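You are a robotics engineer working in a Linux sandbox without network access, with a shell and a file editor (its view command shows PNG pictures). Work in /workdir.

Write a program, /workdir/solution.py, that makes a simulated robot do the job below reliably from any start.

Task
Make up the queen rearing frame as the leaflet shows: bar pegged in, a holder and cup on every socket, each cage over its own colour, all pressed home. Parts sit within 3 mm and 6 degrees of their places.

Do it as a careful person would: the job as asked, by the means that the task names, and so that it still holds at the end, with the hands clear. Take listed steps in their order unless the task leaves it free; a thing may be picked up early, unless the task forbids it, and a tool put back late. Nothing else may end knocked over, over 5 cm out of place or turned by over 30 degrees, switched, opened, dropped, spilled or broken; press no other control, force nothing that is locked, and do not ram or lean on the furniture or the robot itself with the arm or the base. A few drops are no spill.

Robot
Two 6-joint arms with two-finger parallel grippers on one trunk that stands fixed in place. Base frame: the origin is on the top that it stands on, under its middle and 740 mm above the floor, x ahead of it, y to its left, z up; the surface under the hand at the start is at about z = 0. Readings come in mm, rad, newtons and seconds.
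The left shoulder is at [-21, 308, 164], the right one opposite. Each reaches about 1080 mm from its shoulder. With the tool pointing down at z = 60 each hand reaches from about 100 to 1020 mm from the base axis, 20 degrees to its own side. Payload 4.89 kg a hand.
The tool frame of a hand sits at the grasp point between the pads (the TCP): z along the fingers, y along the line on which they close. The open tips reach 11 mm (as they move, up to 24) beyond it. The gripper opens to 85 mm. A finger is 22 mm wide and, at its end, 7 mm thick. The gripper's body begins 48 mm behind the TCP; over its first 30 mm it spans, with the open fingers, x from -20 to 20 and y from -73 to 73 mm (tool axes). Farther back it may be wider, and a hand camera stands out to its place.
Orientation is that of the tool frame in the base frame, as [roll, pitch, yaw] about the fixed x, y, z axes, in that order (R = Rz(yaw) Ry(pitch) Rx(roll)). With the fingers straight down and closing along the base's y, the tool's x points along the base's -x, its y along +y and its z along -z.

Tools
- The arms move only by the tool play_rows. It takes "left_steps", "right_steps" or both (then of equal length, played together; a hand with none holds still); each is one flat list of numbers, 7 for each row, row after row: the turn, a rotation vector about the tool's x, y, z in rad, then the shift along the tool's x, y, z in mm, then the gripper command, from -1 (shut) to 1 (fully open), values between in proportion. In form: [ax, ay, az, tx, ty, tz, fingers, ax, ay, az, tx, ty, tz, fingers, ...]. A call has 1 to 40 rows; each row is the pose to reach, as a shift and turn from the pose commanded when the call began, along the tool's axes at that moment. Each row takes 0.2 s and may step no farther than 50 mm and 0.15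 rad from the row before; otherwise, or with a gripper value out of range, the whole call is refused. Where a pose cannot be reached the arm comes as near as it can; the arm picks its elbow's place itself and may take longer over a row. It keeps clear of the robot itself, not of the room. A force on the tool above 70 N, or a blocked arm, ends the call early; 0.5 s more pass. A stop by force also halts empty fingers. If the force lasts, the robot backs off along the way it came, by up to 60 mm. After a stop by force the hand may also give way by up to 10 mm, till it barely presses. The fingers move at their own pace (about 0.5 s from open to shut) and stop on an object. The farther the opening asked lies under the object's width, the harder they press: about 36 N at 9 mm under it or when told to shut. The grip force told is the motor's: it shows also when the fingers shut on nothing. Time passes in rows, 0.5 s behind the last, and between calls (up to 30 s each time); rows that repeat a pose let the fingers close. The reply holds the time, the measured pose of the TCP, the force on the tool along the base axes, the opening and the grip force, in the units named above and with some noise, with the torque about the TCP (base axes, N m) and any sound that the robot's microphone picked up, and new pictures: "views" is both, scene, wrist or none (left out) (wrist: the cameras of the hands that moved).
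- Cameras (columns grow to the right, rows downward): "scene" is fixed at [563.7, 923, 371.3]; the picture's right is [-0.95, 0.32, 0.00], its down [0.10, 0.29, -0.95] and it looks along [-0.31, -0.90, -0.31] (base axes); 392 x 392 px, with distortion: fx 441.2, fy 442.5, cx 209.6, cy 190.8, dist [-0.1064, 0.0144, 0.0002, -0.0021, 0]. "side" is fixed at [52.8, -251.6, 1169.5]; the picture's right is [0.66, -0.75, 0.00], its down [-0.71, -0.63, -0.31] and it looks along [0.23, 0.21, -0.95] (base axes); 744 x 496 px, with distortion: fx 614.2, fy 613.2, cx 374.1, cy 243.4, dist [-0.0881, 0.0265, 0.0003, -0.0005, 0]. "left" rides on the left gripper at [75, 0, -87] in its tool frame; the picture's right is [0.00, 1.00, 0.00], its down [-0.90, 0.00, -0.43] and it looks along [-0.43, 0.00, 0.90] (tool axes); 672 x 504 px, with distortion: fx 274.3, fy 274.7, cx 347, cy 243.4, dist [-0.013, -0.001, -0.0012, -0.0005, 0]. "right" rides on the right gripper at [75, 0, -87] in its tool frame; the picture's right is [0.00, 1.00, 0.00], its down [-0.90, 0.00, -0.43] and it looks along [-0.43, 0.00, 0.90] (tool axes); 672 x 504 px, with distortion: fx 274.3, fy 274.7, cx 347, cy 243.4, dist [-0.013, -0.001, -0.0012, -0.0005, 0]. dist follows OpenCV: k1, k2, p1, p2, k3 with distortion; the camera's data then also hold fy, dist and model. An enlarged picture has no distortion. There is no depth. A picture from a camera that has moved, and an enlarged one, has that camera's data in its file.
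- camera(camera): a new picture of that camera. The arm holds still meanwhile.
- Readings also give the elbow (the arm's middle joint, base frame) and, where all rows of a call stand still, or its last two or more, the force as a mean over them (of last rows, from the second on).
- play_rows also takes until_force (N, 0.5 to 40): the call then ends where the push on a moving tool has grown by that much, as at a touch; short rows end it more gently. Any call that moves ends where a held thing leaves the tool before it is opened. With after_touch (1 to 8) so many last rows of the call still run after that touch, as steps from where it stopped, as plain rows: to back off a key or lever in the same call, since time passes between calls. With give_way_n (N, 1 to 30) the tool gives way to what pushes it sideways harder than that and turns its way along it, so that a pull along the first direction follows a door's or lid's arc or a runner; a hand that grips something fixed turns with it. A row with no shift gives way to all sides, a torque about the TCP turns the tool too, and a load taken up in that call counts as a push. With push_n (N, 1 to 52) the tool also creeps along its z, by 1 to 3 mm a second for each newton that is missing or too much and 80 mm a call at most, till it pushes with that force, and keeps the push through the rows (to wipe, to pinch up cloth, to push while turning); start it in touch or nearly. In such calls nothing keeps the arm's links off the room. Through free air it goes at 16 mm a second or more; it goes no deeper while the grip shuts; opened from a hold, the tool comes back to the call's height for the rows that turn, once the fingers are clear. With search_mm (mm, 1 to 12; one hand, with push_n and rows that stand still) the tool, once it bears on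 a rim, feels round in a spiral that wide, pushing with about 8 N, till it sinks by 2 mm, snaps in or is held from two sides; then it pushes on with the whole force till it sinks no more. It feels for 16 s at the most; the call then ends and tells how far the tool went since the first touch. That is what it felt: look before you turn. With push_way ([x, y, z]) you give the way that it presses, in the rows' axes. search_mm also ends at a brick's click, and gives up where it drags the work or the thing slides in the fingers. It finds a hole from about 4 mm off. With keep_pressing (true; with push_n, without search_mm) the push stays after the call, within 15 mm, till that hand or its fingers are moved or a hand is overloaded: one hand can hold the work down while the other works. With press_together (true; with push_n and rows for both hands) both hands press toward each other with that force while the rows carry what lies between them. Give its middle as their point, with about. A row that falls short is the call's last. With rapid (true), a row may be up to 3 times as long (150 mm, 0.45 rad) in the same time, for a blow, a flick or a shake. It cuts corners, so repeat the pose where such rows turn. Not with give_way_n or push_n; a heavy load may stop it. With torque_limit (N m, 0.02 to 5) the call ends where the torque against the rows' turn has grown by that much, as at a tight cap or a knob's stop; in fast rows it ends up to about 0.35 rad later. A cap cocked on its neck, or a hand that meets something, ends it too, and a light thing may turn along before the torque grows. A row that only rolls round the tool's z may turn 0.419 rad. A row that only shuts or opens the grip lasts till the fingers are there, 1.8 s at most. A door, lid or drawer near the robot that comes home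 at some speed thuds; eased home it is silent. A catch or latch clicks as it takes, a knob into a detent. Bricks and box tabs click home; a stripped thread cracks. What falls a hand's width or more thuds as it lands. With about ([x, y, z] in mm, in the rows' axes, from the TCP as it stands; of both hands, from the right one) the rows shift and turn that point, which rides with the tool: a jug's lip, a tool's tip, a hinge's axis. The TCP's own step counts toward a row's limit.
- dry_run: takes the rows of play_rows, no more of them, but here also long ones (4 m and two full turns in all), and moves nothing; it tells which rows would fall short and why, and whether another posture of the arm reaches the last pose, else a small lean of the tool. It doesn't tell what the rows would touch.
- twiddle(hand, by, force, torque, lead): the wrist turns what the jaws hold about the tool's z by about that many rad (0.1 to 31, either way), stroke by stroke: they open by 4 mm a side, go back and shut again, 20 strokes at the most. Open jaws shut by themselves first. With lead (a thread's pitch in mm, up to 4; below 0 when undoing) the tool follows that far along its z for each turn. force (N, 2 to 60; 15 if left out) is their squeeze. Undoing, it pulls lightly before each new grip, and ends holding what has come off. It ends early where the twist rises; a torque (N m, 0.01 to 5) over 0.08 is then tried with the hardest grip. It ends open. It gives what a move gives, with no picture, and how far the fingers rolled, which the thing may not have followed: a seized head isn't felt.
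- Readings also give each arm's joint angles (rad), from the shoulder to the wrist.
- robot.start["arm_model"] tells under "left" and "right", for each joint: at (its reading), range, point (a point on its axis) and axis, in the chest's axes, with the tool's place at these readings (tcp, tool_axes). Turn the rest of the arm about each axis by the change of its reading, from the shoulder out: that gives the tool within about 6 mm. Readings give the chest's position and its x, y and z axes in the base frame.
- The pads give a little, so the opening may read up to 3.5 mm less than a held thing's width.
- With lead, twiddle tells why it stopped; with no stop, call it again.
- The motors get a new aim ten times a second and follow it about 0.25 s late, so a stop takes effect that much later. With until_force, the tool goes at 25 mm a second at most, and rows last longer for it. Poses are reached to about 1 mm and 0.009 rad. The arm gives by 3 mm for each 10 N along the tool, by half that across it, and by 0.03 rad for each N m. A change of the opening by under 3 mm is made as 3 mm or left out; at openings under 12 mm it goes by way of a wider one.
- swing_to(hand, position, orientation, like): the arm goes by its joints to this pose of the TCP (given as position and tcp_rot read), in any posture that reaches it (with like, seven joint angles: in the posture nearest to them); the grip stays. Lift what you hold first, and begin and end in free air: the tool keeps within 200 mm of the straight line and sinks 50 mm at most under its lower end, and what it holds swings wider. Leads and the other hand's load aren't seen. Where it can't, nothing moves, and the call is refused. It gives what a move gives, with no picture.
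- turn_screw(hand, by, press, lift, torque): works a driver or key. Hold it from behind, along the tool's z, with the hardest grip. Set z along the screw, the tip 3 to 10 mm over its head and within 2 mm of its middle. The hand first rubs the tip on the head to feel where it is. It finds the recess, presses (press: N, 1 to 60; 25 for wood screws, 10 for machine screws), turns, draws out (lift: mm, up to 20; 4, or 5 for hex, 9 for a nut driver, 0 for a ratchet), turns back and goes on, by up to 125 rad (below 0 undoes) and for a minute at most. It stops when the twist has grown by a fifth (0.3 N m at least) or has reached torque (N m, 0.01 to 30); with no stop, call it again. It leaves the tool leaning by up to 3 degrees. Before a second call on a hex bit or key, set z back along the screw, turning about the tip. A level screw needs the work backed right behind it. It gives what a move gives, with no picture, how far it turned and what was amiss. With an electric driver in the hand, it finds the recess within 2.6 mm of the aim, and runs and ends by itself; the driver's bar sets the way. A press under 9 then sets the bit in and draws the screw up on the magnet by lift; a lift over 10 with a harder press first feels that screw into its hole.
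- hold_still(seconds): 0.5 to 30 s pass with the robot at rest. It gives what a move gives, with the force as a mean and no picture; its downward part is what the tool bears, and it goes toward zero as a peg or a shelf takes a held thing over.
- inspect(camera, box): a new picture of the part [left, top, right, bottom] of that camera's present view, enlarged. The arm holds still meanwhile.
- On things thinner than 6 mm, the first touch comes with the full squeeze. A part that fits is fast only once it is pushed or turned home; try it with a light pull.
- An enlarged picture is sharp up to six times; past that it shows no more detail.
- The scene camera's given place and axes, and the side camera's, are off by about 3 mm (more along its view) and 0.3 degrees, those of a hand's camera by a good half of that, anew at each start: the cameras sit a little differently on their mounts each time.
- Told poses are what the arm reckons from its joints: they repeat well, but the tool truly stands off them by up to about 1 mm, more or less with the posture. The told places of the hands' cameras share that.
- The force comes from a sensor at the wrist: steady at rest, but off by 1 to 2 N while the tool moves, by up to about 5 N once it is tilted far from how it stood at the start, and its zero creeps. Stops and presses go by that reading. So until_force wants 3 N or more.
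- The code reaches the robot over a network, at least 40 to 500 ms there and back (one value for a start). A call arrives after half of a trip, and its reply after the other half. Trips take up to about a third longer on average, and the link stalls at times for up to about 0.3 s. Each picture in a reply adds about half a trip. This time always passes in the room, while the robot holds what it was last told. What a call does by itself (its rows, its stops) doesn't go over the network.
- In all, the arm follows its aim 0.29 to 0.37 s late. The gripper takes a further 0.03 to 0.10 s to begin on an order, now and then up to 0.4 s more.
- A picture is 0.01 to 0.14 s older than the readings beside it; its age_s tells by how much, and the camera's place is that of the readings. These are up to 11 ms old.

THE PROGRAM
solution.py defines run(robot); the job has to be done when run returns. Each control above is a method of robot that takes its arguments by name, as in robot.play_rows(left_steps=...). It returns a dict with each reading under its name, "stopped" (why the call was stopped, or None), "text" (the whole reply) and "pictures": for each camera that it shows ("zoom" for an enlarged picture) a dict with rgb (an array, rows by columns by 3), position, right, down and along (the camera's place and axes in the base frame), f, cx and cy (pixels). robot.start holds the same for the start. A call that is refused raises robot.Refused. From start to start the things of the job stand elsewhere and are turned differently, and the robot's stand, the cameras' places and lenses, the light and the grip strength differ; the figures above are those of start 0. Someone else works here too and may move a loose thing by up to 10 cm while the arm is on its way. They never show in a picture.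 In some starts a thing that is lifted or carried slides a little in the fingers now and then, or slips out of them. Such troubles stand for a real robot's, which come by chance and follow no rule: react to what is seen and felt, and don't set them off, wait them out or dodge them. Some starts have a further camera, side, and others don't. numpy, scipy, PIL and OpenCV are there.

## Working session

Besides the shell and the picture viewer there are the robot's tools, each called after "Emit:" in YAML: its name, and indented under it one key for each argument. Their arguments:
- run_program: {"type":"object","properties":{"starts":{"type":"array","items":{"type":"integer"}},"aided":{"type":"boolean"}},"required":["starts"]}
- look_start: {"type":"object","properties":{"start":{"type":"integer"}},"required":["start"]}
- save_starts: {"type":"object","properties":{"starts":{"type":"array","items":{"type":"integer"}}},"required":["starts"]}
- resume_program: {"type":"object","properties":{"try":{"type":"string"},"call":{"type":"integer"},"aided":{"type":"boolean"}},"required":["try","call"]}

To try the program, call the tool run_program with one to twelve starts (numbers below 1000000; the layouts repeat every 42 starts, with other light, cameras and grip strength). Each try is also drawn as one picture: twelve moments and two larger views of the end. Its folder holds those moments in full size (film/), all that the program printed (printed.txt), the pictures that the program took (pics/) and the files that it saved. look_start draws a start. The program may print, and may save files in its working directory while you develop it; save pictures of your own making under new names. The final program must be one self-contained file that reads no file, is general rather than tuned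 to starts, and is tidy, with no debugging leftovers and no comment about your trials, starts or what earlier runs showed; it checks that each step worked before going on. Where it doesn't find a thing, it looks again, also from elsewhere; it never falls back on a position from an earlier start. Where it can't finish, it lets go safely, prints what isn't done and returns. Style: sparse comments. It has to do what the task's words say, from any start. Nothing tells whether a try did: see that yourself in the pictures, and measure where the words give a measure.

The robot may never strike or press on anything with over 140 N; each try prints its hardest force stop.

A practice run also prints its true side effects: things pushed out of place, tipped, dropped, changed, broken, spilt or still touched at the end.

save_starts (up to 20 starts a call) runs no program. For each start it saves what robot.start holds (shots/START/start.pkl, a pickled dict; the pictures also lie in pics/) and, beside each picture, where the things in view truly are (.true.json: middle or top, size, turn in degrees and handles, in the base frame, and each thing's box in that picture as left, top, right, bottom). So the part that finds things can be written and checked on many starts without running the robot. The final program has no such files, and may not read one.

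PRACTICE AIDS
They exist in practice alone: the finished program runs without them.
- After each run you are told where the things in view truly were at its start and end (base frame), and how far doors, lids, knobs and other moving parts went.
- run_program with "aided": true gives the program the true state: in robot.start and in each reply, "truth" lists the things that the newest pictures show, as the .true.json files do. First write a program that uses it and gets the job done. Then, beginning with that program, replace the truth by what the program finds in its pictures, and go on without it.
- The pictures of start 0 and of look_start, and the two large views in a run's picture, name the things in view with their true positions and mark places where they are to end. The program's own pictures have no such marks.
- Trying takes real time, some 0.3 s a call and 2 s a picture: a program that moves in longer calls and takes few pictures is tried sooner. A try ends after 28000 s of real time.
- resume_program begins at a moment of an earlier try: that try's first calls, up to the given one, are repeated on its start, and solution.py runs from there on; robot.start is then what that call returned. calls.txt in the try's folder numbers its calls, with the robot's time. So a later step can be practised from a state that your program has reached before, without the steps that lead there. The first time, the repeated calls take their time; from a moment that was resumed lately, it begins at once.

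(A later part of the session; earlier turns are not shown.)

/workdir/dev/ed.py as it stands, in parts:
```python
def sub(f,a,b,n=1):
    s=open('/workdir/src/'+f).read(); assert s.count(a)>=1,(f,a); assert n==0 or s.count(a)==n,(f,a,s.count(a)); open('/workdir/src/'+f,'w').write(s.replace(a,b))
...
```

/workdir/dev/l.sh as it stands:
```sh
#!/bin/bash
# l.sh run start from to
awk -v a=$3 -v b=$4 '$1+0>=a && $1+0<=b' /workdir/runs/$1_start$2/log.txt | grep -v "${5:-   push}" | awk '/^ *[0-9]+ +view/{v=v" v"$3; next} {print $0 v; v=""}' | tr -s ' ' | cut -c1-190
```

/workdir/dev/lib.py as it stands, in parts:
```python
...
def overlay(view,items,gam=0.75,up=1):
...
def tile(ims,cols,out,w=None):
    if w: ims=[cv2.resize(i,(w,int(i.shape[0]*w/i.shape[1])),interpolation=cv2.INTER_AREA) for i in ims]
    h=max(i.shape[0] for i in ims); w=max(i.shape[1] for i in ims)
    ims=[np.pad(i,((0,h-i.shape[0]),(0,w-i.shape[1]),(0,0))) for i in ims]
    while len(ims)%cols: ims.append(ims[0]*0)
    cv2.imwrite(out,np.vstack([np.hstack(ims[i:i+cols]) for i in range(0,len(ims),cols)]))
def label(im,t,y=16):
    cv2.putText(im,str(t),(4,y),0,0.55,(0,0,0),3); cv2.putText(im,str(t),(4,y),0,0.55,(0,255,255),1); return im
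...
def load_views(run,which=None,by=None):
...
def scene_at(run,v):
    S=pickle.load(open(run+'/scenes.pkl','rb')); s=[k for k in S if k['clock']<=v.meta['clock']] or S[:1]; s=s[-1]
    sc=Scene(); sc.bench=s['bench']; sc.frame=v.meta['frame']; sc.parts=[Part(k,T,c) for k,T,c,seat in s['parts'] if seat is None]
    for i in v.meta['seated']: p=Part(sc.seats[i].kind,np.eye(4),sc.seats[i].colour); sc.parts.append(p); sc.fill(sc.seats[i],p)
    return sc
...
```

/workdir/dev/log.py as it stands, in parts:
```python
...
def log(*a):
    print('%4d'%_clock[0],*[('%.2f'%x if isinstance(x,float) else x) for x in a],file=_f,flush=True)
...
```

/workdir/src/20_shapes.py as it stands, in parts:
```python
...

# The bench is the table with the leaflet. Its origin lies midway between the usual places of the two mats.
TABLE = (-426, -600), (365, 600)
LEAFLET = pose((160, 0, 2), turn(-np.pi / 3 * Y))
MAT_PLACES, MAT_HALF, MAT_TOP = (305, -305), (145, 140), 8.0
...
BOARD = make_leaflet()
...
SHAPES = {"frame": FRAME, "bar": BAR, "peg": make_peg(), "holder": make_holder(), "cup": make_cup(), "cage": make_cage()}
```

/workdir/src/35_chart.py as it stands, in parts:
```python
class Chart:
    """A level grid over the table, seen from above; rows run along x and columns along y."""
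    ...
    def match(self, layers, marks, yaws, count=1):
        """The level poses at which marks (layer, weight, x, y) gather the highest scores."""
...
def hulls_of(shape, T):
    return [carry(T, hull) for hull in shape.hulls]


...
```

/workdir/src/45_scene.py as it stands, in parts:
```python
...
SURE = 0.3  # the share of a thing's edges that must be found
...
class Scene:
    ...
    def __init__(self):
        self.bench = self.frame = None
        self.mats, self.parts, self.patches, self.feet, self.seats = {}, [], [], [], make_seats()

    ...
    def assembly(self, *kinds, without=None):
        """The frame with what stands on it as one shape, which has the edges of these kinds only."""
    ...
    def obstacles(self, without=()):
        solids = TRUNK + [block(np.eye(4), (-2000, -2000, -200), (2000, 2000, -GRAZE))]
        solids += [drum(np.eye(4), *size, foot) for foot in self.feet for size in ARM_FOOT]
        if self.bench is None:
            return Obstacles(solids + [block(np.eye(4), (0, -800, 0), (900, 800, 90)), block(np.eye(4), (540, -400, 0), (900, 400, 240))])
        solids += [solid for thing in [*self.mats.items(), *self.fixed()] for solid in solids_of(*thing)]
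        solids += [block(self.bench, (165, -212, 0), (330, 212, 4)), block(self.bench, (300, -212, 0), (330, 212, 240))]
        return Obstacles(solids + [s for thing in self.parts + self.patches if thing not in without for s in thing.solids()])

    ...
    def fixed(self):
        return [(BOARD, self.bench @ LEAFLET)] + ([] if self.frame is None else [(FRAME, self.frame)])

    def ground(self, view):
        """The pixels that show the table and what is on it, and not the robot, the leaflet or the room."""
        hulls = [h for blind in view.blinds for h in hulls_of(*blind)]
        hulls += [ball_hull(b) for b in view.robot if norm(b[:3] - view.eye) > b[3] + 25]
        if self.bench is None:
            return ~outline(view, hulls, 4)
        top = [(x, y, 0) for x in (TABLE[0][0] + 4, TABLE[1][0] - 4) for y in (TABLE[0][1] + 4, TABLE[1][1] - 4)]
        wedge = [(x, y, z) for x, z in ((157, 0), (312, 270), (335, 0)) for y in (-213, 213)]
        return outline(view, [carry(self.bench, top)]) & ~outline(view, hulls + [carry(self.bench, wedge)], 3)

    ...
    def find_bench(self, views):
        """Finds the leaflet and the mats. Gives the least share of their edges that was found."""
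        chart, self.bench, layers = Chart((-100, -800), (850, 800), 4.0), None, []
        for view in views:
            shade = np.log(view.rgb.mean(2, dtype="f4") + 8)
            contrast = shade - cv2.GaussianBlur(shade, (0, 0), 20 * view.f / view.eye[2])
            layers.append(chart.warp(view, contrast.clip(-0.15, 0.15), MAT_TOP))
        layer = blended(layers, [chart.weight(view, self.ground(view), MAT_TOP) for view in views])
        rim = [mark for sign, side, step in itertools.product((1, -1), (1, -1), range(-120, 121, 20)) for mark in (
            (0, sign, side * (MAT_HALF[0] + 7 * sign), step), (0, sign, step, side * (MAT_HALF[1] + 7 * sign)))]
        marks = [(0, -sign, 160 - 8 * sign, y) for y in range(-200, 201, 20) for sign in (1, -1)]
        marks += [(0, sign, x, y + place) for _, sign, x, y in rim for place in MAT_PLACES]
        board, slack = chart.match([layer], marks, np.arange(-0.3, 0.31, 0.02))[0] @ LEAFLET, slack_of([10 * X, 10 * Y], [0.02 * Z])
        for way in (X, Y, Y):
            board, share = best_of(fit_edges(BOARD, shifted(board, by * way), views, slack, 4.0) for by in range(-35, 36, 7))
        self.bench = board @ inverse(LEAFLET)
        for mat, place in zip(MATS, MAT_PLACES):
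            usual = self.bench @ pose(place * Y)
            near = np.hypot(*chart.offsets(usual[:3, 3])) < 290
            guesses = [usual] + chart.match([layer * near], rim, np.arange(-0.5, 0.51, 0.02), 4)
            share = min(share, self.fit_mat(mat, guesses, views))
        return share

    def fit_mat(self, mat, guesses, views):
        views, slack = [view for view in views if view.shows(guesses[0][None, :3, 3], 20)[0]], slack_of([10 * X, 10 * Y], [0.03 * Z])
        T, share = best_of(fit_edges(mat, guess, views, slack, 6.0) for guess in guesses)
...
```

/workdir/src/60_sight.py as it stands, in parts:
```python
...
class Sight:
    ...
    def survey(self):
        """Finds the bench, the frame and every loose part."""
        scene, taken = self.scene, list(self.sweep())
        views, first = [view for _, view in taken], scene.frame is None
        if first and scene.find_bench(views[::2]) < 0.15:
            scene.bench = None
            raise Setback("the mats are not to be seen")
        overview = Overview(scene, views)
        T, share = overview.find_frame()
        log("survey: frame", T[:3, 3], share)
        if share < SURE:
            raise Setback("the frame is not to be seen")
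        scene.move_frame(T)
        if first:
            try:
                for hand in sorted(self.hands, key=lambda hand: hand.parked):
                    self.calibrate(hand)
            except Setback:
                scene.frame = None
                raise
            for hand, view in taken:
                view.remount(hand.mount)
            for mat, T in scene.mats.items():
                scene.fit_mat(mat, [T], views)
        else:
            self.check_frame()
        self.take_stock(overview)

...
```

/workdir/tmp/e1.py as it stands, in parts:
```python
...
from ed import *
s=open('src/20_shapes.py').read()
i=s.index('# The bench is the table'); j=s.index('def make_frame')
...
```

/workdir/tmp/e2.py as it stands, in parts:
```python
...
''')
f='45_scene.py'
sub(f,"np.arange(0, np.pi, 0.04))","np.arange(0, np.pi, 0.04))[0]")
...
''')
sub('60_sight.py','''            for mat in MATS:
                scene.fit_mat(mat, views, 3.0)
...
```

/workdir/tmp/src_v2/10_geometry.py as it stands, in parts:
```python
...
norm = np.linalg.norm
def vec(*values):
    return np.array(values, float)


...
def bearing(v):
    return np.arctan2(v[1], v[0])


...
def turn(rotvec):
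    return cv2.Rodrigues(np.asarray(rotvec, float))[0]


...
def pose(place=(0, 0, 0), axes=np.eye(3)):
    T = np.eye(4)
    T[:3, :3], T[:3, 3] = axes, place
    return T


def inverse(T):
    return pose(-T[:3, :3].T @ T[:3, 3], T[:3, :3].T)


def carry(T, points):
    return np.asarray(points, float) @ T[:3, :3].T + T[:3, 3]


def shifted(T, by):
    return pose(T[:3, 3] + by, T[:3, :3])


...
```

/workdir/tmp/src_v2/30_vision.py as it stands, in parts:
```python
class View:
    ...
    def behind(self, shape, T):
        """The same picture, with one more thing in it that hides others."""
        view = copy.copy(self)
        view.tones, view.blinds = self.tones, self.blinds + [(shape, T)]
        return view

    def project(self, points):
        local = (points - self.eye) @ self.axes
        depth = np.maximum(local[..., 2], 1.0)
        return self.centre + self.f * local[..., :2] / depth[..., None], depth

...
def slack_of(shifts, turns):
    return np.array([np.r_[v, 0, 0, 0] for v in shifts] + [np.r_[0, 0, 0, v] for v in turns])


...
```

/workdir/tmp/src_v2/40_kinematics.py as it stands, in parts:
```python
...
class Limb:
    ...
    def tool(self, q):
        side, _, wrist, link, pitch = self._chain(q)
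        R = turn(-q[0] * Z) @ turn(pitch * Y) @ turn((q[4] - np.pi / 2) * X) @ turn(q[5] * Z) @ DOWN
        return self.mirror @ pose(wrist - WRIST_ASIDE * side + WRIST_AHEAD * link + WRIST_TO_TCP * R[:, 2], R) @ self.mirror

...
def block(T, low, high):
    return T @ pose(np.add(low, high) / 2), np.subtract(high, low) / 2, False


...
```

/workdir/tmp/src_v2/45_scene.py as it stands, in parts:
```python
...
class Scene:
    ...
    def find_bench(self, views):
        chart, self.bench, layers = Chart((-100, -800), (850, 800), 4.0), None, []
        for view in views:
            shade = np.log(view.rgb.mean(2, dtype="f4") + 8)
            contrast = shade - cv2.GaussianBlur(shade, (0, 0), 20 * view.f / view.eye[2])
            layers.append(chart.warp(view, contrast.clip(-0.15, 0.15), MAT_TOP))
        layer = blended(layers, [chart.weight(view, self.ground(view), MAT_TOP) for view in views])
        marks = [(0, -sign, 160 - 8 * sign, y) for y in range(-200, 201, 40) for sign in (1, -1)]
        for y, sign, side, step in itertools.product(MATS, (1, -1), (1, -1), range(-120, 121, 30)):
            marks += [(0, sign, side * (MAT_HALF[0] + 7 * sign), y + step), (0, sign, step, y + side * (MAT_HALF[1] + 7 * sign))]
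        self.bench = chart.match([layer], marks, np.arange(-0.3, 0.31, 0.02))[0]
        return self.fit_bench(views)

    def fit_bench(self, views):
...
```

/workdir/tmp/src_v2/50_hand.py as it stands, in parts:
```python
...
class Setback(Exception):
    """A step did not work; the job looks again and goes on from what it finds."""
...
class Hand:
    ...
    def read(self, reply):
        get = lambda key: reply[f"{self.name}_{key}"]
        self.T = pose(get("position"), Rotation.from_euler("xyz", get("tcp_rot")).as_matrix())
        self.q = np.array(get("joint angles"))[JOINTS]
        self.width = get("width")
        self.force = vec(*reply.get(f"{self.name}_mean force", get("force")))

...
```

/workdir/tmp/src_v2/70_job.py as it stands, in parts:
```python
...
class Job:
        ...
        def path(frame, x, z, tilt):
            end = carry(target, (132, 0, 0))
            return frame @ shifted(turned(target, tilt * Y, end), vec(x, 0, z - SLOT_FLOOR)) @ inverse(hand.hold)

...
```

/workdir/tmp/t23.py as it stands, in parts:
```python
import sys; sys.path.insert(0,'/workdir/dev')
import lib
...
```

View /workdir/tmp/a.png

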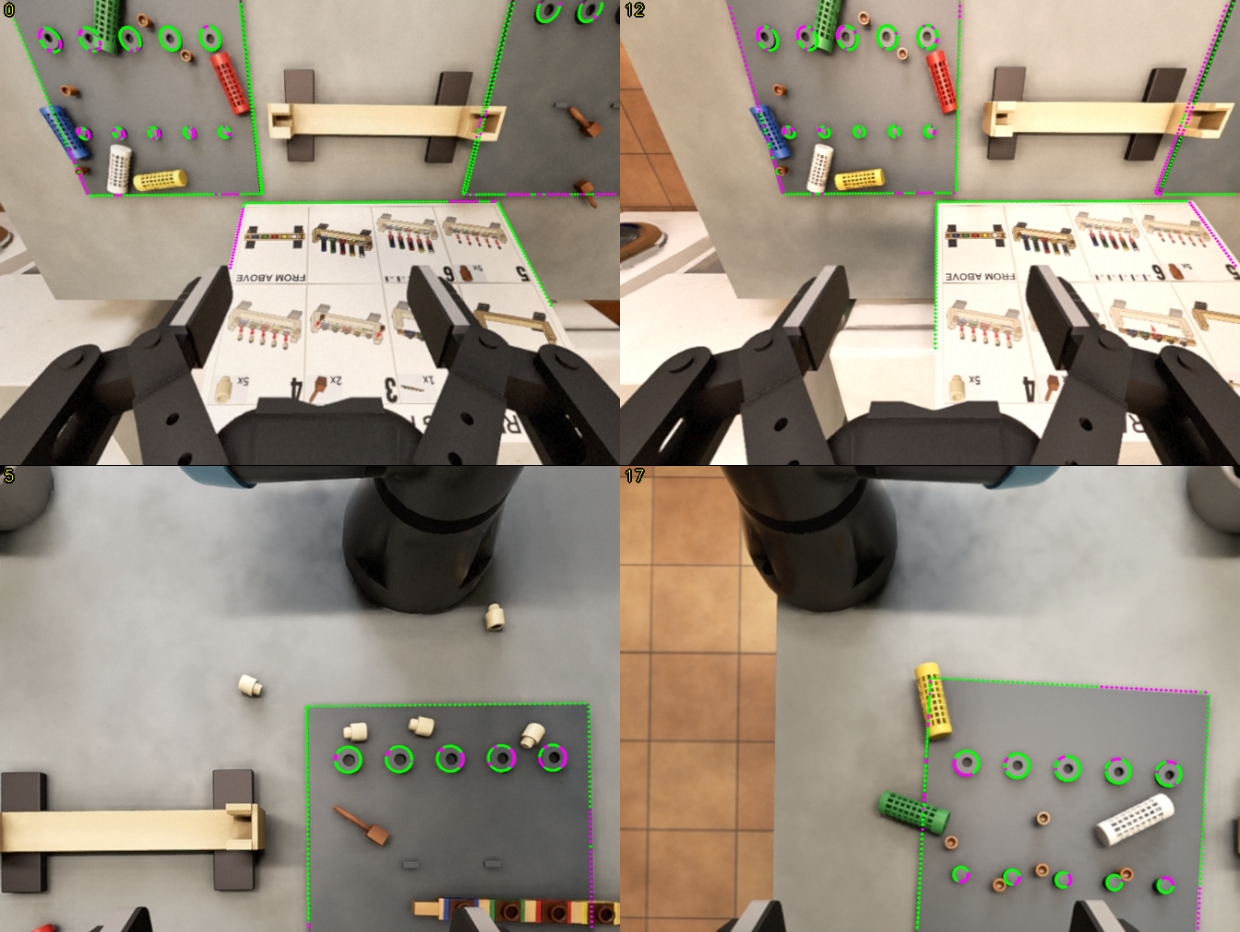

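```bash
cd /workdir && cat > tmp/e3.py <<'E'
import sys; sys.path.insert(0,'/workdir/dev')
from ed import *
f='45_scene.py'
sub('20_shapes.py',"# The bench is the table with the leaflet. Its origin lies midway between the usual places of the two mats.\nTABLE = (-426, -600), (365, 600)\nLEAFLET = pose((160, 0, 2), turn(-np.pi / 3 * Y))",
"# The bench is the table; its origin lies midway between the two mats. The easel bears the leaflet.\nTABLE = (-416, -590), (355, 590)\nEASEL_PLACE, LEAFLET = 160.0, pose((0, 0, 2), turn(-np.pi / 3 * Y))")
sub(f,"self.bench = self.frame = None","self.bench = self.easel = self.frame = None")
sub(f,"solids += [block(self.bench, (165, -212, 0), (330, 212, 4)), block(self.bench, (300, -212, 0), (330, 212, 240))]",
      "solids += [block(self.easel, (5, -212, 0), (170, 212, 4)), block(self.easel, (140, -212, 0), (170, 212, 240))]")
sub(f,"[(BOARD, self.bench @ LEAFLET)]","[(BOARD, self.easel @ LEAFLET)]")
sub(f,"top = [(x, y, 0) for x in (TABLE[0][0] + 4, TABLE[1][0] - 4) for y in (TABLE[0][1] + 4, TABLE[1][1] - 4)]","top = [(x, y, 0) for x, y in itertools.product(*zip(*TABLE))]")
sub(f,"for x, z in ((157, 0), (312, 270), (335, 0))","for x, z in ((-3, 0), (152, 270), (175, 0))")
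sub(f,"hulls + [carry(self.bench, wedge)]","hulls + [carry(self.easel, wedge)]")
sub(f,"(0, -sign, 160 - 8 * sign, y)","(0, -sign, EASEL_PLACE - 8 * sign, y)")
sub(f,'''        board, slack = chart.match([layer], marks, np.arange(-0.3, 0.31, 0.02))[0] @ LEAFLET, slack_of([10 * X, 10 * Y], [0.02 * Z])
''','''        bench = chart.match([layer], marks, np.arange(-0.3, 0.31, 0.02))[0]
        board, slack = bench @ pose(EASEL_PLACE * X) @ LEAFLET, slack_of([10 * X, 10 * Y], [0.02 * Z])
''')
sub(f,'''        self.bench = board @ inverse(LEAFLET)
''','''        self.easel = board @ inverse(LEAFLET)
        benches = [self.easel @ pose(-EASEL_PLACE * X)]
''')
sub(f,"usual = self.bench @ pose(place * Y)","usual = benches[0] @ pose(place * Y)")
sub(f,'''            share = min(share, self.fit_mat(mat, guesses, views))
        return share
''','''            share = min(share, self.fit_mat(mat, guesses, views))
            benches.append(shifted(self.mats.get(mat, usual), -place * Y))
        if share > SURE:
            self.bench = pose(np.median([T[:3, 3] for T in benches], 0), turn(np.median([bearing(T[:3, 0]) for T in benches]) * Z))
''')
sub(f,'''        """Finds the leaflet and the mats. Gives the least share of their edges that was found."""
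        chart, self.bench, layers = Chart((-100, -800), (850, 800), 4.0), None, []''','''        """Finds the leaflet and the mats, and from them the table."""
        chart, layers = Chart((-100, -800), (850, 800), 4.0), []''')
sub('60_sight.py','''        if first and scene.find_bench(views[::2]) < 0.15:
            scene.bench = None
            raise Setback("the mats are not to be seen")
''','''        if scene.bench is None:
            scene.find_bench(views[::2])
        if scene.bench is None:
            raise Setback("the mats are not to be seen")
''')
E
python3 tmp/e3.py; dev/l.sh 029 12 380 620 | cut -c1-170 | head -90
```

```text
 386 grip [-0.6 0. 0.2] 14.00 [-0. -0.5 -0.4]
 390 in hand [-0.1 -0.2 -0.2] -0.10 0.51 v78
 390 wide [-0.1 -0.2 -0.2] -0.10 0.61
 390 frame [-1.9 0.7 -0. ] -0.13 0.78 v79
 398 in hand [-0.4 -0. -0.2] 0.70 0.56 v80
 398 wide [-0.4 -0. -0.2] 0.70 0.66
 398 frame [ 0.2 0.4 -0.1] -0.11 0.80 v81
 430 in hand [-0.1 0. -0.3] -0.40 0.47 v82
 430 wide [ 1.2 0.3 11.7] 0.50 0.63
 430 frame [-0.6 -0.6 -0.1] 0.03 0.75 v83
 430 peg short 0.53
 437 frame [ 0.7 -0.2 0.3] 0.18 0.91 v84
 437 stands [ 0.5 0.2 -0.7] 0.70 0.76
 437 SEAT the peg at the blue end 1
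 437 direct 0.89
 437 pick peg [349.8 553.5 15.3] [-1. -0.1 -0. ] left tool [ 0. 0. -1.] hold [ 1. 0. -0.] [-55.5 0. 19. ] open 9.00 short 0
 443 follow [-0.3 -0.2 -0.1] 0.00 0.59 v85
 449 follow [ 0.4 0.2 -0.4] 0.50 0.59 v86
 458 grip [ 0.4 -0. -0.3] 14.00 [ 0.4 -0.1 -0.5]
 464 in hand [0.1 0.2 0.1] 0.30 0.61 v87
 464 wide [0.1 0.2 0.1] 0.30 0.71
 464 frame [-0.1 0.3 -0.1] 0.05 0.76 v88
 471 in hand [ 0.1 -0.4 0. ] -0.10 0.51 v89
 471 wide [ 0.1 -0.4 0. ] -0.10 0.61
 471 frame [ 0. 0.3 -0.1] 0.03 0.85 v90
 502 in hand [-0.1 -0. -0.4] -0.10 0.52 v91
 502 wide [ 0.9 0.4 11.3] -2.90 0.72
 502 frame [-0.2 -0.7 0.1] 0.17 0.74 v92
 502 peg short 2.01
 511 in hand [ 0.2 -0.1 0.4] -2.10 0.59 v93
 511 wide [ 0.2 -0.1 0.4] -2.10 0.69
 511 frame [-0.2 -0.4 0. ] -0.39 0.27 v94
 511 SETBACK the frame is not where it was
 518 RECOVERY SETBACK the peg is not in the fingers
 520 stopped: stopped in row 4 (left hand): the held thing left the tool; the comman [351.7 261.4 189.4] [ 1.4 0.1 -1.1]
 520 short [352.2 261.3 189.1] [ 0.2 -0.3 2.2 1.8 1.7 -1. ] [351.7 261.4 189.4] [ 0.2 -0.3 2.2 1.8 1.7 -1. ] 2
 520 look failed the left arm did not arrive: stopped in row 4 (left hand): the held thing left the tool; the commanded pose is now the measured one
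 527 patch orange [401. 248.] 3137 [('cup', 0.12, 0.15), ('peg', 0.0, 0.0)] v95 v96 v97 v98
 534 patch orange [410. 234.] 178 [('cup', 0.0, 0.0), ('peg', 0.0, 0.0)] v99 v100
 542 patch red [456. 237.] 159 [('cage', 0.0, 0.0)] v101 v102
 549 patch white [432. 216.] 109 [('holder', 0.15, 0.19), ('cage', 0.0, 0.0)] v103 v104
 556 patch white [306. 221.] 341 [('holder', 0.18, 0.63), ('cage', 0.0, 0.0)] v105 v106
 600 survey: frame [436.5 246.3 0. ] 0.71
 614 frame [ 0.5 -0.3 0.2] 0.00 0.63 v131 v132
```

```bash
cd /workdir && cat > tmp/t28.py <<'E'
import re,glob,sys
import numpy as np
for f in sorted(glob.glob(sys.argv[1]+'/log.txt')):
    kind=None; view=None; L=open(f).read().split('\n'); shares={}
    for i,l in enumerate(L):
        m=re.search(r'pick (\w+ )?(\w+) \[',l)
        if m: kind=m.group(2)
        m=re.search(r'view (\d+) (\w+)',l)
        if m: view=m.group(1),m.group(2)
        m=re.search(r'(in hand|wide) \[(.*?)\] (\S+) (\S+)',l)
        if m:
            d=np.array(m.group(2).split(),float); a=float(m.group(3)); s=float(m.group(4))
            if m.group(1)=='in hand': shares.setdefault(kind,[]).append(s); first=(d,a,s)
            if np.linalg.norm(d)>1.2 or abs(a)>3 or s<0.45: print(f.split('/')[1],l[:4],kind,view,m.group(1),d,a,s)
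    print('  ',{k:(round(min(v),2),round(np.median(v),2)) for k,v in shares.items()})
E
python3 tmp/t28.py 'runs/02[589]*'
```

```text
   {}
   {}
029_start0  510 peg ('93', 'sight_in') wide [-0.6 -0.7  1.1] 0.3 0.76
029_start0 1231 cup ('164', 'sight_in') in hand [-0.2 -0.3 -0. ] -0.1 0.43
029_start0 1305 cup ('168', 'aim') in hand [0.1 0.  0.1] 0.5 0.24
029_start0 1305 cup ('168', 'aim') wide [-0.7 -0.4  2.4] -2.0 0.52
029_start0 1563 cup ('188', 'aim') in hand [-0.3 -0.4  1.1] -0.1 0.51
029_start0 1563 cup ('188', 'aim') wide [-0.3 -0.4  1.1] -0.1 0.61
   {'bar': (0.73, np.float64(0.74)), 'peg': (0.55, np.float64(0.66)), 'holder': (0.6, np.float64(0.74)), 'cup': (0.24, np.float64(0.52)), 'cage': (0.58, np.float64(0.64))}
029_start12  430 peg ('82', 'sight_in') wide [ 1.2  0.3 11.7] 0.5 0.63
029_start12  502 peg ('91', 'sight_in') wide [ 0.9  0.4 11.3] -2.9 0.72
029_start12 2139 cup ('495', 'aim') in hand [0.1 0.1 0.4] 0.1 0.22
029_start12 2139 cup ('495', 'aim') wide [ 1.2 -0.2 -0.2] 0.2 0.57
029_start12 2235 cup ('501', 'aim') in hand [0.2 0.  0.6] 0.1 0.29
029_start12 2235 cup ('501', 'aim') wide [-0.4  0.2  3.2] -0.3 0.57
   {'bar': (0.63, np.float64(0.64)), 'peg': (0.47, np.float64(0.52)), 'holder': (0.72, np.float64(0.76)), 'cup': (0.22, np.float64(0.54)), 'cage': (0.64, np.float64(0.76))}
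029_start2  374 bar ('76', 'sight_in') wide [ 0.4 -0.   3.2] 0.5 0.73
029_start2 1092 holder ('141', 'sight_in') in hand [-0.3  0.2 -0.3] 1.9 0.37
029_start2 1406 cup ('163', 'aim') in hand [0.2 0.2 1.2] 0.9 0.52
029_start2 1406 cup ('163', 'aim') wide [0.2 0.2 1.2] 0.9 0.62
   {'bar': (0.57, np.float64(0.74)), 'peg': (0.51, np.float64(0.68)), 'holder': (0.37, np.float64(0.73)), 'cup': (0.46, np.float64(0.58)), 'cage': (0.45, np.float64(0.73))}
029_start20 1311 cup ('194', 'sight_in') in hand [-0.3  0.3 -0.2] -0.0 0.44
029_start20 1411 cup ('207', 'aim') in hand [0.  0.1 0.1] 0.5 0.42
029_start20 1419 cup ('209', 'sight_in') in hand [0.  0.1 0. ] 0.1 0.34
029_start20 1419 cup ('209', 'sight_in') wide [0.  0.1 0. ] 0.1 0.44
029_start20 1504 cup ('224', 'sight_in') in hand [-0.2 -0.   0.1] 0.1 0.43
029_start20 1666 cup ('244', 'aim') in hand [-0.2  0.2  0. ] -4.1 0.49
029_start20 1666 cup ('244', 'aim') wide [-0.2  0.2  0. ] -4.1 0.59
   {'bar': (0.68, np.float64(0.68)), 'peg': (0.62, np.float64(0.7)), 'holder': (0.64, np.float64(0.71)), 'cup': (0.34, np.float64(0.48)), 'cage': (0.61, np.float64(0.63))}
   {'bar': (0.75, np.float64(0.76)), 'peg': (0.59, np.float64(0.69)), 'holder': (0.59, np.float64(0.82)), 'cup': (0.54, np.float64(0.61)), 'cage': (0.7, np.float64(0.74))}
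```

```bash
cd /workdir && cat > tmp/t29.py <<'E'
import sys; sys.path.insert(0,'/workdir/dev')
from lib import *
ims=[]
for run,ns in (('029_start0',[168]),('029_start12',[495,501,91]),('029_start2',[76,141]),('029_start20',[209,244,194])):
    for v in load_views('runs/'+run,ns):
        m=v.meta; sc=scene_at('runs/'+run,v); S,T=SHAPES[m['held'][0]],v.tool@m['held'][1]
        im=overlay(v.behind(sc.assembly(),sc.frame),[(S,T)],0.6)
        px=v.project(np.vstack(hulls_of(S,T)))[0]; c=px.mean(0); h=max(np.ptp(px,axis=0).max()*0.75,90)
        M=np.array([[420/2/h,0,210-c[0]*420/2/h],[0,420/2/h,210-c[1]*420/2/h]])
        ims.append(label(cv2.warpAffine(im,M,(420,420)),run[9:]+' '+str(v.number)))
tile(ims,3,'tmp/a.png')
E
python3 tmp/t29.py
```

```text
(no output)
```

View /workdir/tmp/a.png

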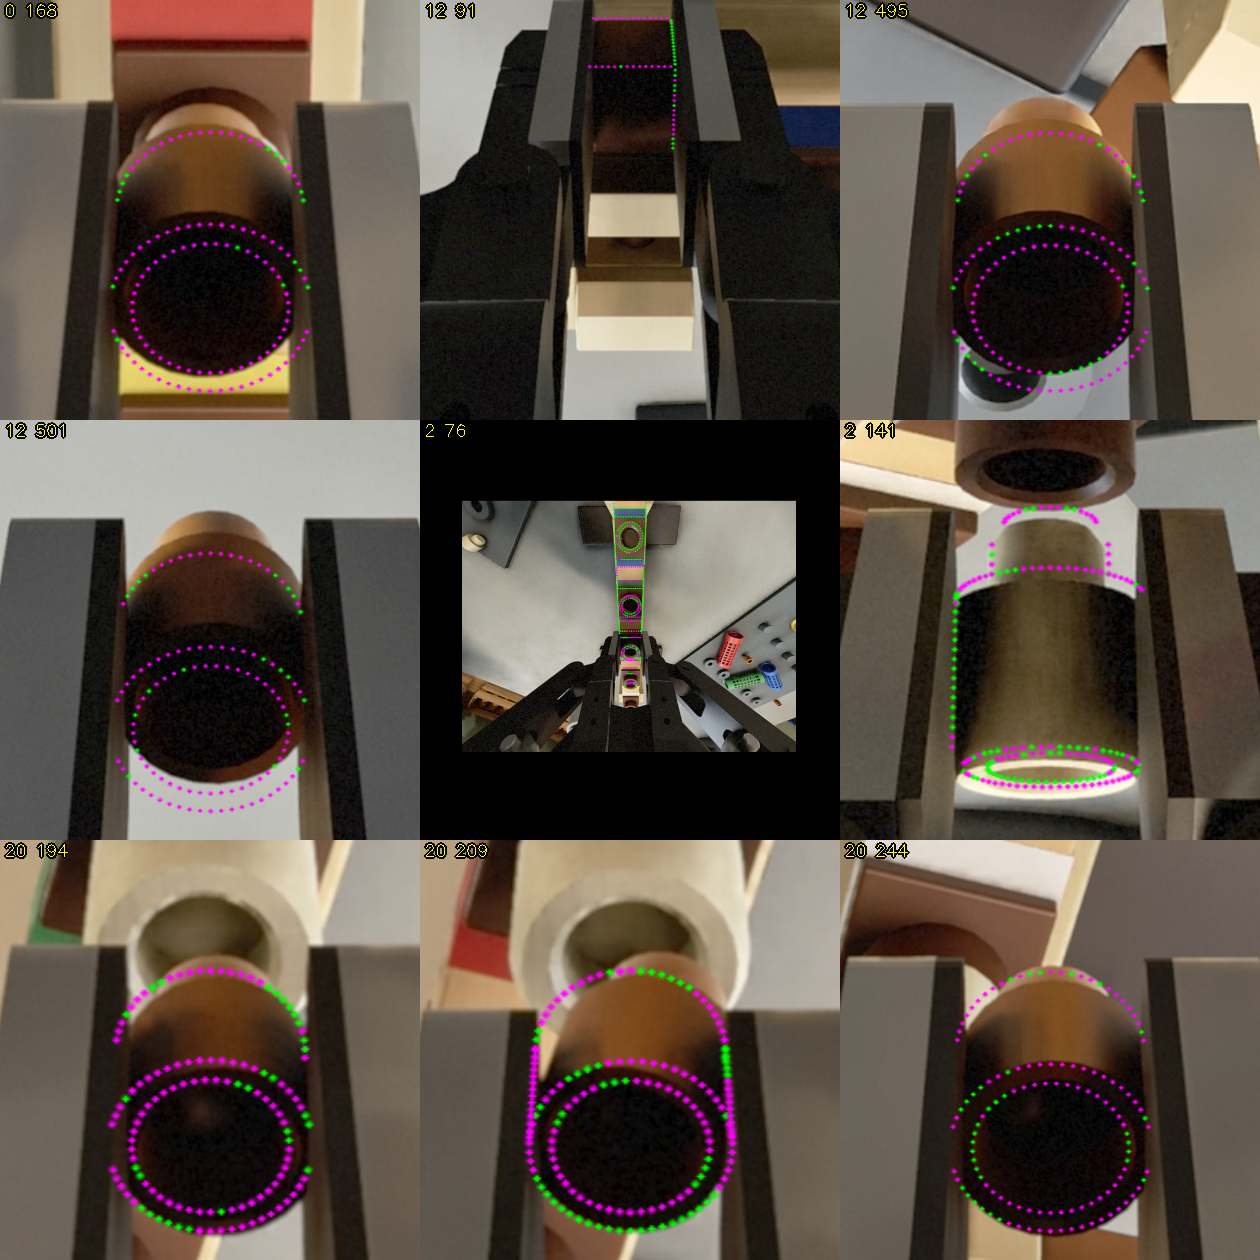

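```bash
cd /workdir && cat > tmp/t30.py <<'E'
import re,glob,sys
import numpy as np
for f in sorted(glob.glob(sys.argv[1]+'/log.txt')):
    L=open(f).read().split('\n'); shares={}
    for i,l in enumerate(L):
        m=re.search(r'pick (\w+ )?(\w+) \[(.*?)\]',l)
        if m: kind=m.group(2); at=np.array(m.group(3).split(),float); n=0
        m=re.search(r'view (\d+) (\w+)',l)
        if m: view=m.group(1)
        m=re.search(r'follow \[(.*?)\] (\S+) (\S+)',l)
        if m:
            n+=1; d=np.array(m.group(1).split(),float); a=float(m.group(2)); s=float(m.group(3))
            if 'SETBACK' in L[i+1]:
                new=[np.array(re.search(r'\[(.*?)\]',x).group(1).split(),float)-at for x in L[i:i+40] if '->' in x and kind in x][:1]
                print(f.split('/')[1],l[:4],kind,'v'+view,n,d,a,s,'then',[x.round(1) for x in new])
            else: shares.setdefault(kind,[]).append(s)
    print('  ',{k:(round(min(v),2),round(float(np.median(v)),2)) for k,v in shares.items()})
E
python3 tmp/t30.py 'runs/029*'
```

```text
029_start0 1706 cage v198 1 [ 0.5  0.7 -0. ] 1.5 0.14 then [array([-4.6,  1.5, -3.8])]
   {'bar': (0.75, 0.76), 'peg': (0.59, 0.67), 'holder': (0.74, 0.84), 'cup': (0.59, 0.76), 'cage': (0.66, 0.74)}
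029_start12 1278 holder v371 1 [-1.1  0.5 -0. ] 2.5 0.1 then [array([-2.7,  6. , -0.3])]
029_start12 1478 holder v390 1 [ 1.2 -1.2  0. ] 2.4 0.2 then [array([1.7, 6.1, 0.4])]
   {'bar': (0.58, 0.58), 'peg': (0.58, 0.59), 'holder': (0.65, 0.8), 'cup': (0.73, 0.79), 'cage': (0.75, 0.83)}
029_start2  726 holder v102 1 [ 0.7 -0.4 -0. ] 0.7 0.03 then [array([ 4.6, 50.7,  1.3])]
029_start2 1698 cup v185 1 [0.3 0.6 0. ] 3.1 0.48 then [array([ 0. ,  0.2, -0.3])]
029_start2 1810 cage v196 1 [-0.1  0.4 -0.2] 0.7 0.36 then [array([-3.4,  0.8, -0.7])]
029_start2 2019 cage v213 1 [-0.3  0.3 -0.1] 0.4 0.25 then [array([-0.5,  1.2, -0.2])]
029_start2 2135 cage v224 1 [ 0.1  0.3 -0.1] 0.1 0.45 then [array([-2. , -1.4, -0.3])]
029_start2 2255 cage v235 1 [ 0.1 -0.  -0.1] 0.2 0.37 then [array([-2.2, -1.1, -0.5])]
   {'bar': (0.55, 0.57), 'peg': (0.61, 0.66), 'holder': (0.72, 0.82), 'cup': (0.64, 0.8), 'cage': (0.75, 0.79)}
029_start20  339 bar v84 1 [-0.4  0.5  0. ] 0.4 0.53 then []
029_start20 1261 cup v183 1 [0.2 0.1 0. ] 0.0 0.25 then [array([-0.7,  1.3,  1.5])]
029_start20 1365 cup v196 1 [-0.3  0.  -0. ] 0.1 0.33 then [array([-0.3,  1.3,  1.2])]
029_start20 1556 cup v226 1 [-0.7  0.  -0. ] 0.1 0.13 then [array([-2.8, -0.7,  0.4])]
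029_start20 1619 cup v235 1 [-0.7 -0.5  0. ] 0.1 0.27 then [array([-2.1, -2.5, -0.9])]
029_start20 1986 cage v266 1 [-0.2 -0.1 -0. ] 0.2 0.12 then [array([-3.8, -4.9, -0.1])]
029_start20 2081 cage v277 1 [ 1.  -1.1  0.1] 0.3 0.37 then [array([ 0.8, -0.6, -1.1])]
029_start20 2285 cage v296 1 [ 0.   0.1 -0.2] 2.2 0.51 then [array([-6.9, -1.1, -0.6])]
   {'bar': (0.65, 0.67), 'peg': (0.64, 0.66), 'holder': (0.77, 0.83), 'cup': (0.53, 0.78), 'cage': (0.57, 0.71)}
029_start33  399 peg v80 1 [-0.5 -0.6  0. ] 0.2 0.15 then [array([-3.1,  5.1,  0.4])]
   {'bar': (0.73, 0.74), 'peg': (0.65, 0.7), 'holder': (0.78, 0.87), 'cup': (0.77, 0.81), 'cage': (0.71, 0.78)}
```

```bash
cd /workdir && grep -n "128\.\|127\." runs/029_start33/log.txt | grep -e "->" | head -3; grep -n "26[01]\.. 27[23]" runs/029_start12/log.txt | grep -e "->" | head -3; dev/l.sh 029 33 0 3000 | grep -E "SEAT|SETBACK|pick|staging|direct|->" | sed -n 18,75p | cut -c1-160
```

```text
29: 155      -> holder [128.7 314.   11.4] [-0.9  0.  -0.4]
444:1100      -> holder [128.6 314.2  11.2] [-0.9  0.  -0.4]
460:1148      -> holder [128.6 314.   11.3] [-0.9  0.  -0.4]
43: 187      -> holder [261.4 273.6  10.8] [-0. -0. -1.]
519:1700      -> holder [261.3 273.6  10.9] [-0. -0. -1.]
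543:1743      -> holder [261.4 273.8  11. ] [-0.  0. -1.]
 293 SEAT the bar 1
 293 direct 2.52
 293 pick bar [315.3 373.7 18. ] [0. 0. 1.] left tool [-0. -0. -1.] hold [-0. 0. -1.] [-2.5 0. 26.8] open 9.00 short 0
 390 SEAT the peg at the white end 1
 390 direct 1.23
 390 pick peg [398.5 173.6 14.9] [ 0.9 0.4 -0. ] left tool [-0. 0. -1.] hold [ 1. -0. -0.] [-55.5 0. 19. ] open 9.00 short 0
 399 SETBACK the peg is not where it was
 407 -> peg [395.4 178.7 15.3] [ 0.9 0.5 -0. ]
 416 SEAT the peg at the white end 2
 416 direct 1.20
 416 pick peg [395.4 178.7 15.3] [ 0.9 0.5 -0. ] left tool [-0. 0. -1.] hold [ 1. -0. -0.] [-55.5 0. 19. ] open 9.00 short 0
 489 SEAT the peg at the blue end 1
 489 direct 1.29
 489 pick peg [392.6 305.2 14.9] [-0.7 -0.7 -0. ] left tool [-0. 0. -1.] hold [ 1. 0. -0.] [-55.5 -0. 19. ] open 9.00 short 0
 572 SEAT the holder on blue 1
 572 direct 6.18
 572 direct inf
 572 direct 11.10
 572 direct inf
 572 direct 12.32
 572 pick holder [140.4 53.9 8.6] [0.8 0.6 0. ] left tool [-0.6 -0.5 -0.6] hold [-0.6 0. -0.8] [ 2.4 0. 31.9] open 9.00 short 2.00
 655 SEAT the holder on green 1
 655 direct inf
 655 direct 10.81
 655 direct inf
 655 direct 12.32
 655 pick holder [ 34.7 174.1 8.3] [ 0.5 -0.9 0. ] left tool [-0.5 0.6 -0.7] hold [-0.7 -0. -0.7] [ 3.7 0. 33.3] open 9.00 short 0.00
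 730 SEAT the holder on red 1
 730 direct inf
 730 direct inf
 730 direct 12.34
 730 pick holder [ 44.2 262.1 8.5] [-0.5 -0.8 0. ] left tool [ 0.3 0.4 -0.9] hold [-0.9 -0. -0.5] [ 8.1 0. 28.6] open 9.00 short 2.00
 757 SETBACK the holder sits badly in the fingers
 789 -> holder [ 43.6 262.9 8.8] [-0.5 -0.9 0. ]
 789 SEAT the holder on red 2
 789 direct inf
 789 direct inf
 789 direct 12.34
 789 pick holder [ 43.6 262.9 8.8] [-0.5 -0.9 0. ] left tool [ 0.3 0.4 -0.9] hold [-0.9 -0. -0.5] [ 8.1 -0. 28.6] open 9.00 short 2.00
 816 SETBACK the holder sits badly in the fingers
 848 -> holder [ 43.4 263.5 8.5] [-0.5 -0.9 0. ]
 848 SEAT the holder on red 3
 848 direct inf
 848 direct inf
 848 direct 12.34
 848 pick holder [ 43.4 263.5 8.5] [-0.5 -0.9 0. ] left tool [ 0.3 0.4 -0.9] hold [-0.9 -0. -0.5] [ 8.1 0. 28.6] open 9.00 short 2.00
 924 SEAT the holder on yellow 1
 924 direct inf
 924 direct inf
 924 staging 10.48
 924 pick holder [32.1 84.3 8.5] [ 0.7 -0.7 0. ] left tool [-0.2 -0.2 -1. ] hold [-0. 1. 0.] [ -5.8 -10.5 21.2] open 9.00 short 0.00
 951 staging to [389.9 171.4 16. ] [-1. -0.1 0. ]
 988 -> holder [379.1 174.4 16.2] [-1. -0.1 0. ]
 995 SEAT the holder on yellow 2
 995 direct 6.19
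 995 direct inf
 995 pick holder [379.1 174.4 16.2] [-1. -0.1 0. ] left tool [ 0.8 0.1 -0.6] hold [-0.6 -0. -0.8] [ 2.4 0. 31.9] open 9.00 short 2.00
1073 SEAT the holder on white 1
```

```bash
cd /workdir && dev/l.sh 029 33 728 792 | cut -c1-170; dev/l.sh 029 33 1073 1200 | cut -c1-170 | head -30; cat > tmp/t31.py <<'E'
import sys; sys.path.insert(0,'/workdir/dev')
from lib import *
ims=[]
for run,p in (('029_start33',vec(128.7,314,11.4)),('029_start12',vec(261.4,273.6,10.8))):
    vs=[v for v in load_views('runs/'+run,range(36,80),['look']) if norm(v.project(p[None])[0][0]-v.size/2)<60][:2]
    for v in vs:
        sc=scene_at('runs/'+run,v); part=min(sc.parts,key=lambda q:norm(q.middle-p)); ims.append(label(overlay(v,[(part.shape,part.T)],0.7),v.number))
tile(ims,2,'tmp/a.png',560)
E
python3 tmp/t31.py
```

```text
 728 PRESS holder 0.60 9.40 snap
 730 SEAT the holder on red 1
 730 direct inf
 730 direct inf
 730 direct 12.34
 730 pick holder [ 44.2 262.1 8.5] [-0.5 -0.8 0. ] left tool [ 0.3 0.4 -0.9] hold [-0.9 -0. -0.5] [ 8.1 0. 28.6] open 9.00 short 2.00
 741 follow [ 0.2 -0.1 0. ] 0.30 0.89 v119
 747 follow [-0.2 0.3 -0. ] 0.00 0.93 v120
 756 grip [ 0.1 -0. -0.3] 15.90 [ 1. -1.2 0.4]
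 757 SETBACK the holder sits badly in the fingers
 789 patch white [ 42. 262.] 110 [('holder', 0.9, 0.86), ('cage', 0.0, 0.0)] v121 v122 v123 v124
 789 -> holder [ 43.6 262.9 8.8] [-0.5 -0.9 0. ]
 789 SEAT the holder on red 2
 789 direct inf
 789 direct inf
 789 direct 12.34
 789 pick holder [ 43.6 262.9 8.8] [-0.5 -0.9 0. ] left tool [ 0.3 0.4 -0.9] hold [-0.9 -0. -0.5] [ 8.1 -0. 28.6] open 9.00 short 2.00
1073 SEAT the holder on white 1
1073 direct inf
1073 staging inf
1073 SETBACK the holder lies where the fingers cannot take it
1088 patch white [121. 346.] 51 [('holder', 0.0, 0.0), ('cage', 0.0, 0.0)] v151 v152 v153 v154
1100 patch white [126. 314.] 112 [('holder', 0.84, 0.92), ('cage', 0.0, 0.0)] v155 v156
1100 -> holder [128.6 314.2 11.2] [-0.9 0. -0.4]
1100 SEAT the holder on white 2
1100 direct inf
1100 staging inf
1100 SETBACK the holder lies where the fingers cannot take it
1120 patch white [147. 511.] 39 [('holder', 0.12, 0.55), ('cage', 0.13, 0.16)] v157 v158 v159 v160
1135 patch white [188. 392.] 220 [('holder', 0.0, 0.0), ('cage', 0.0, 0.0)] v161 v162
1148 patch white [127. 314.] 101 [('holder', 0.91, 0.93), ('cage', 0.0, 0.0)] v163 v164
1148 -> holder [128.6 314. 11.3] [-0.9 0. -0.4]
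1148 SEAT the holder on white 3
1148 direct inf
1148 staging inf
1148 SETBACK the holder lies where the fingers cannot take it
1168 patch white [148. 512.] 34 [('holder', 0.12, 0.55), ('cage', 0.11, 0.21)] v165 v166 v167 v168
1184 patch white [187. 392.] 219 [('holder', 0.0, 0.0), ('cage', 0.0, 0.0)] v169 v170
1197 patch white [127. 313.] 103 [('holder', 0.68, 0.9), ('cage', 0.0, 0.0)] v171 v172
1197 -> holder [128.8 314.1 11.3] [-0.9 0. -0.4]
1197 SEAT the holder on white 4
1197 direct inf
1197 staging inf
1197 SETBACK the holder lies where the fingers cannot take it
```

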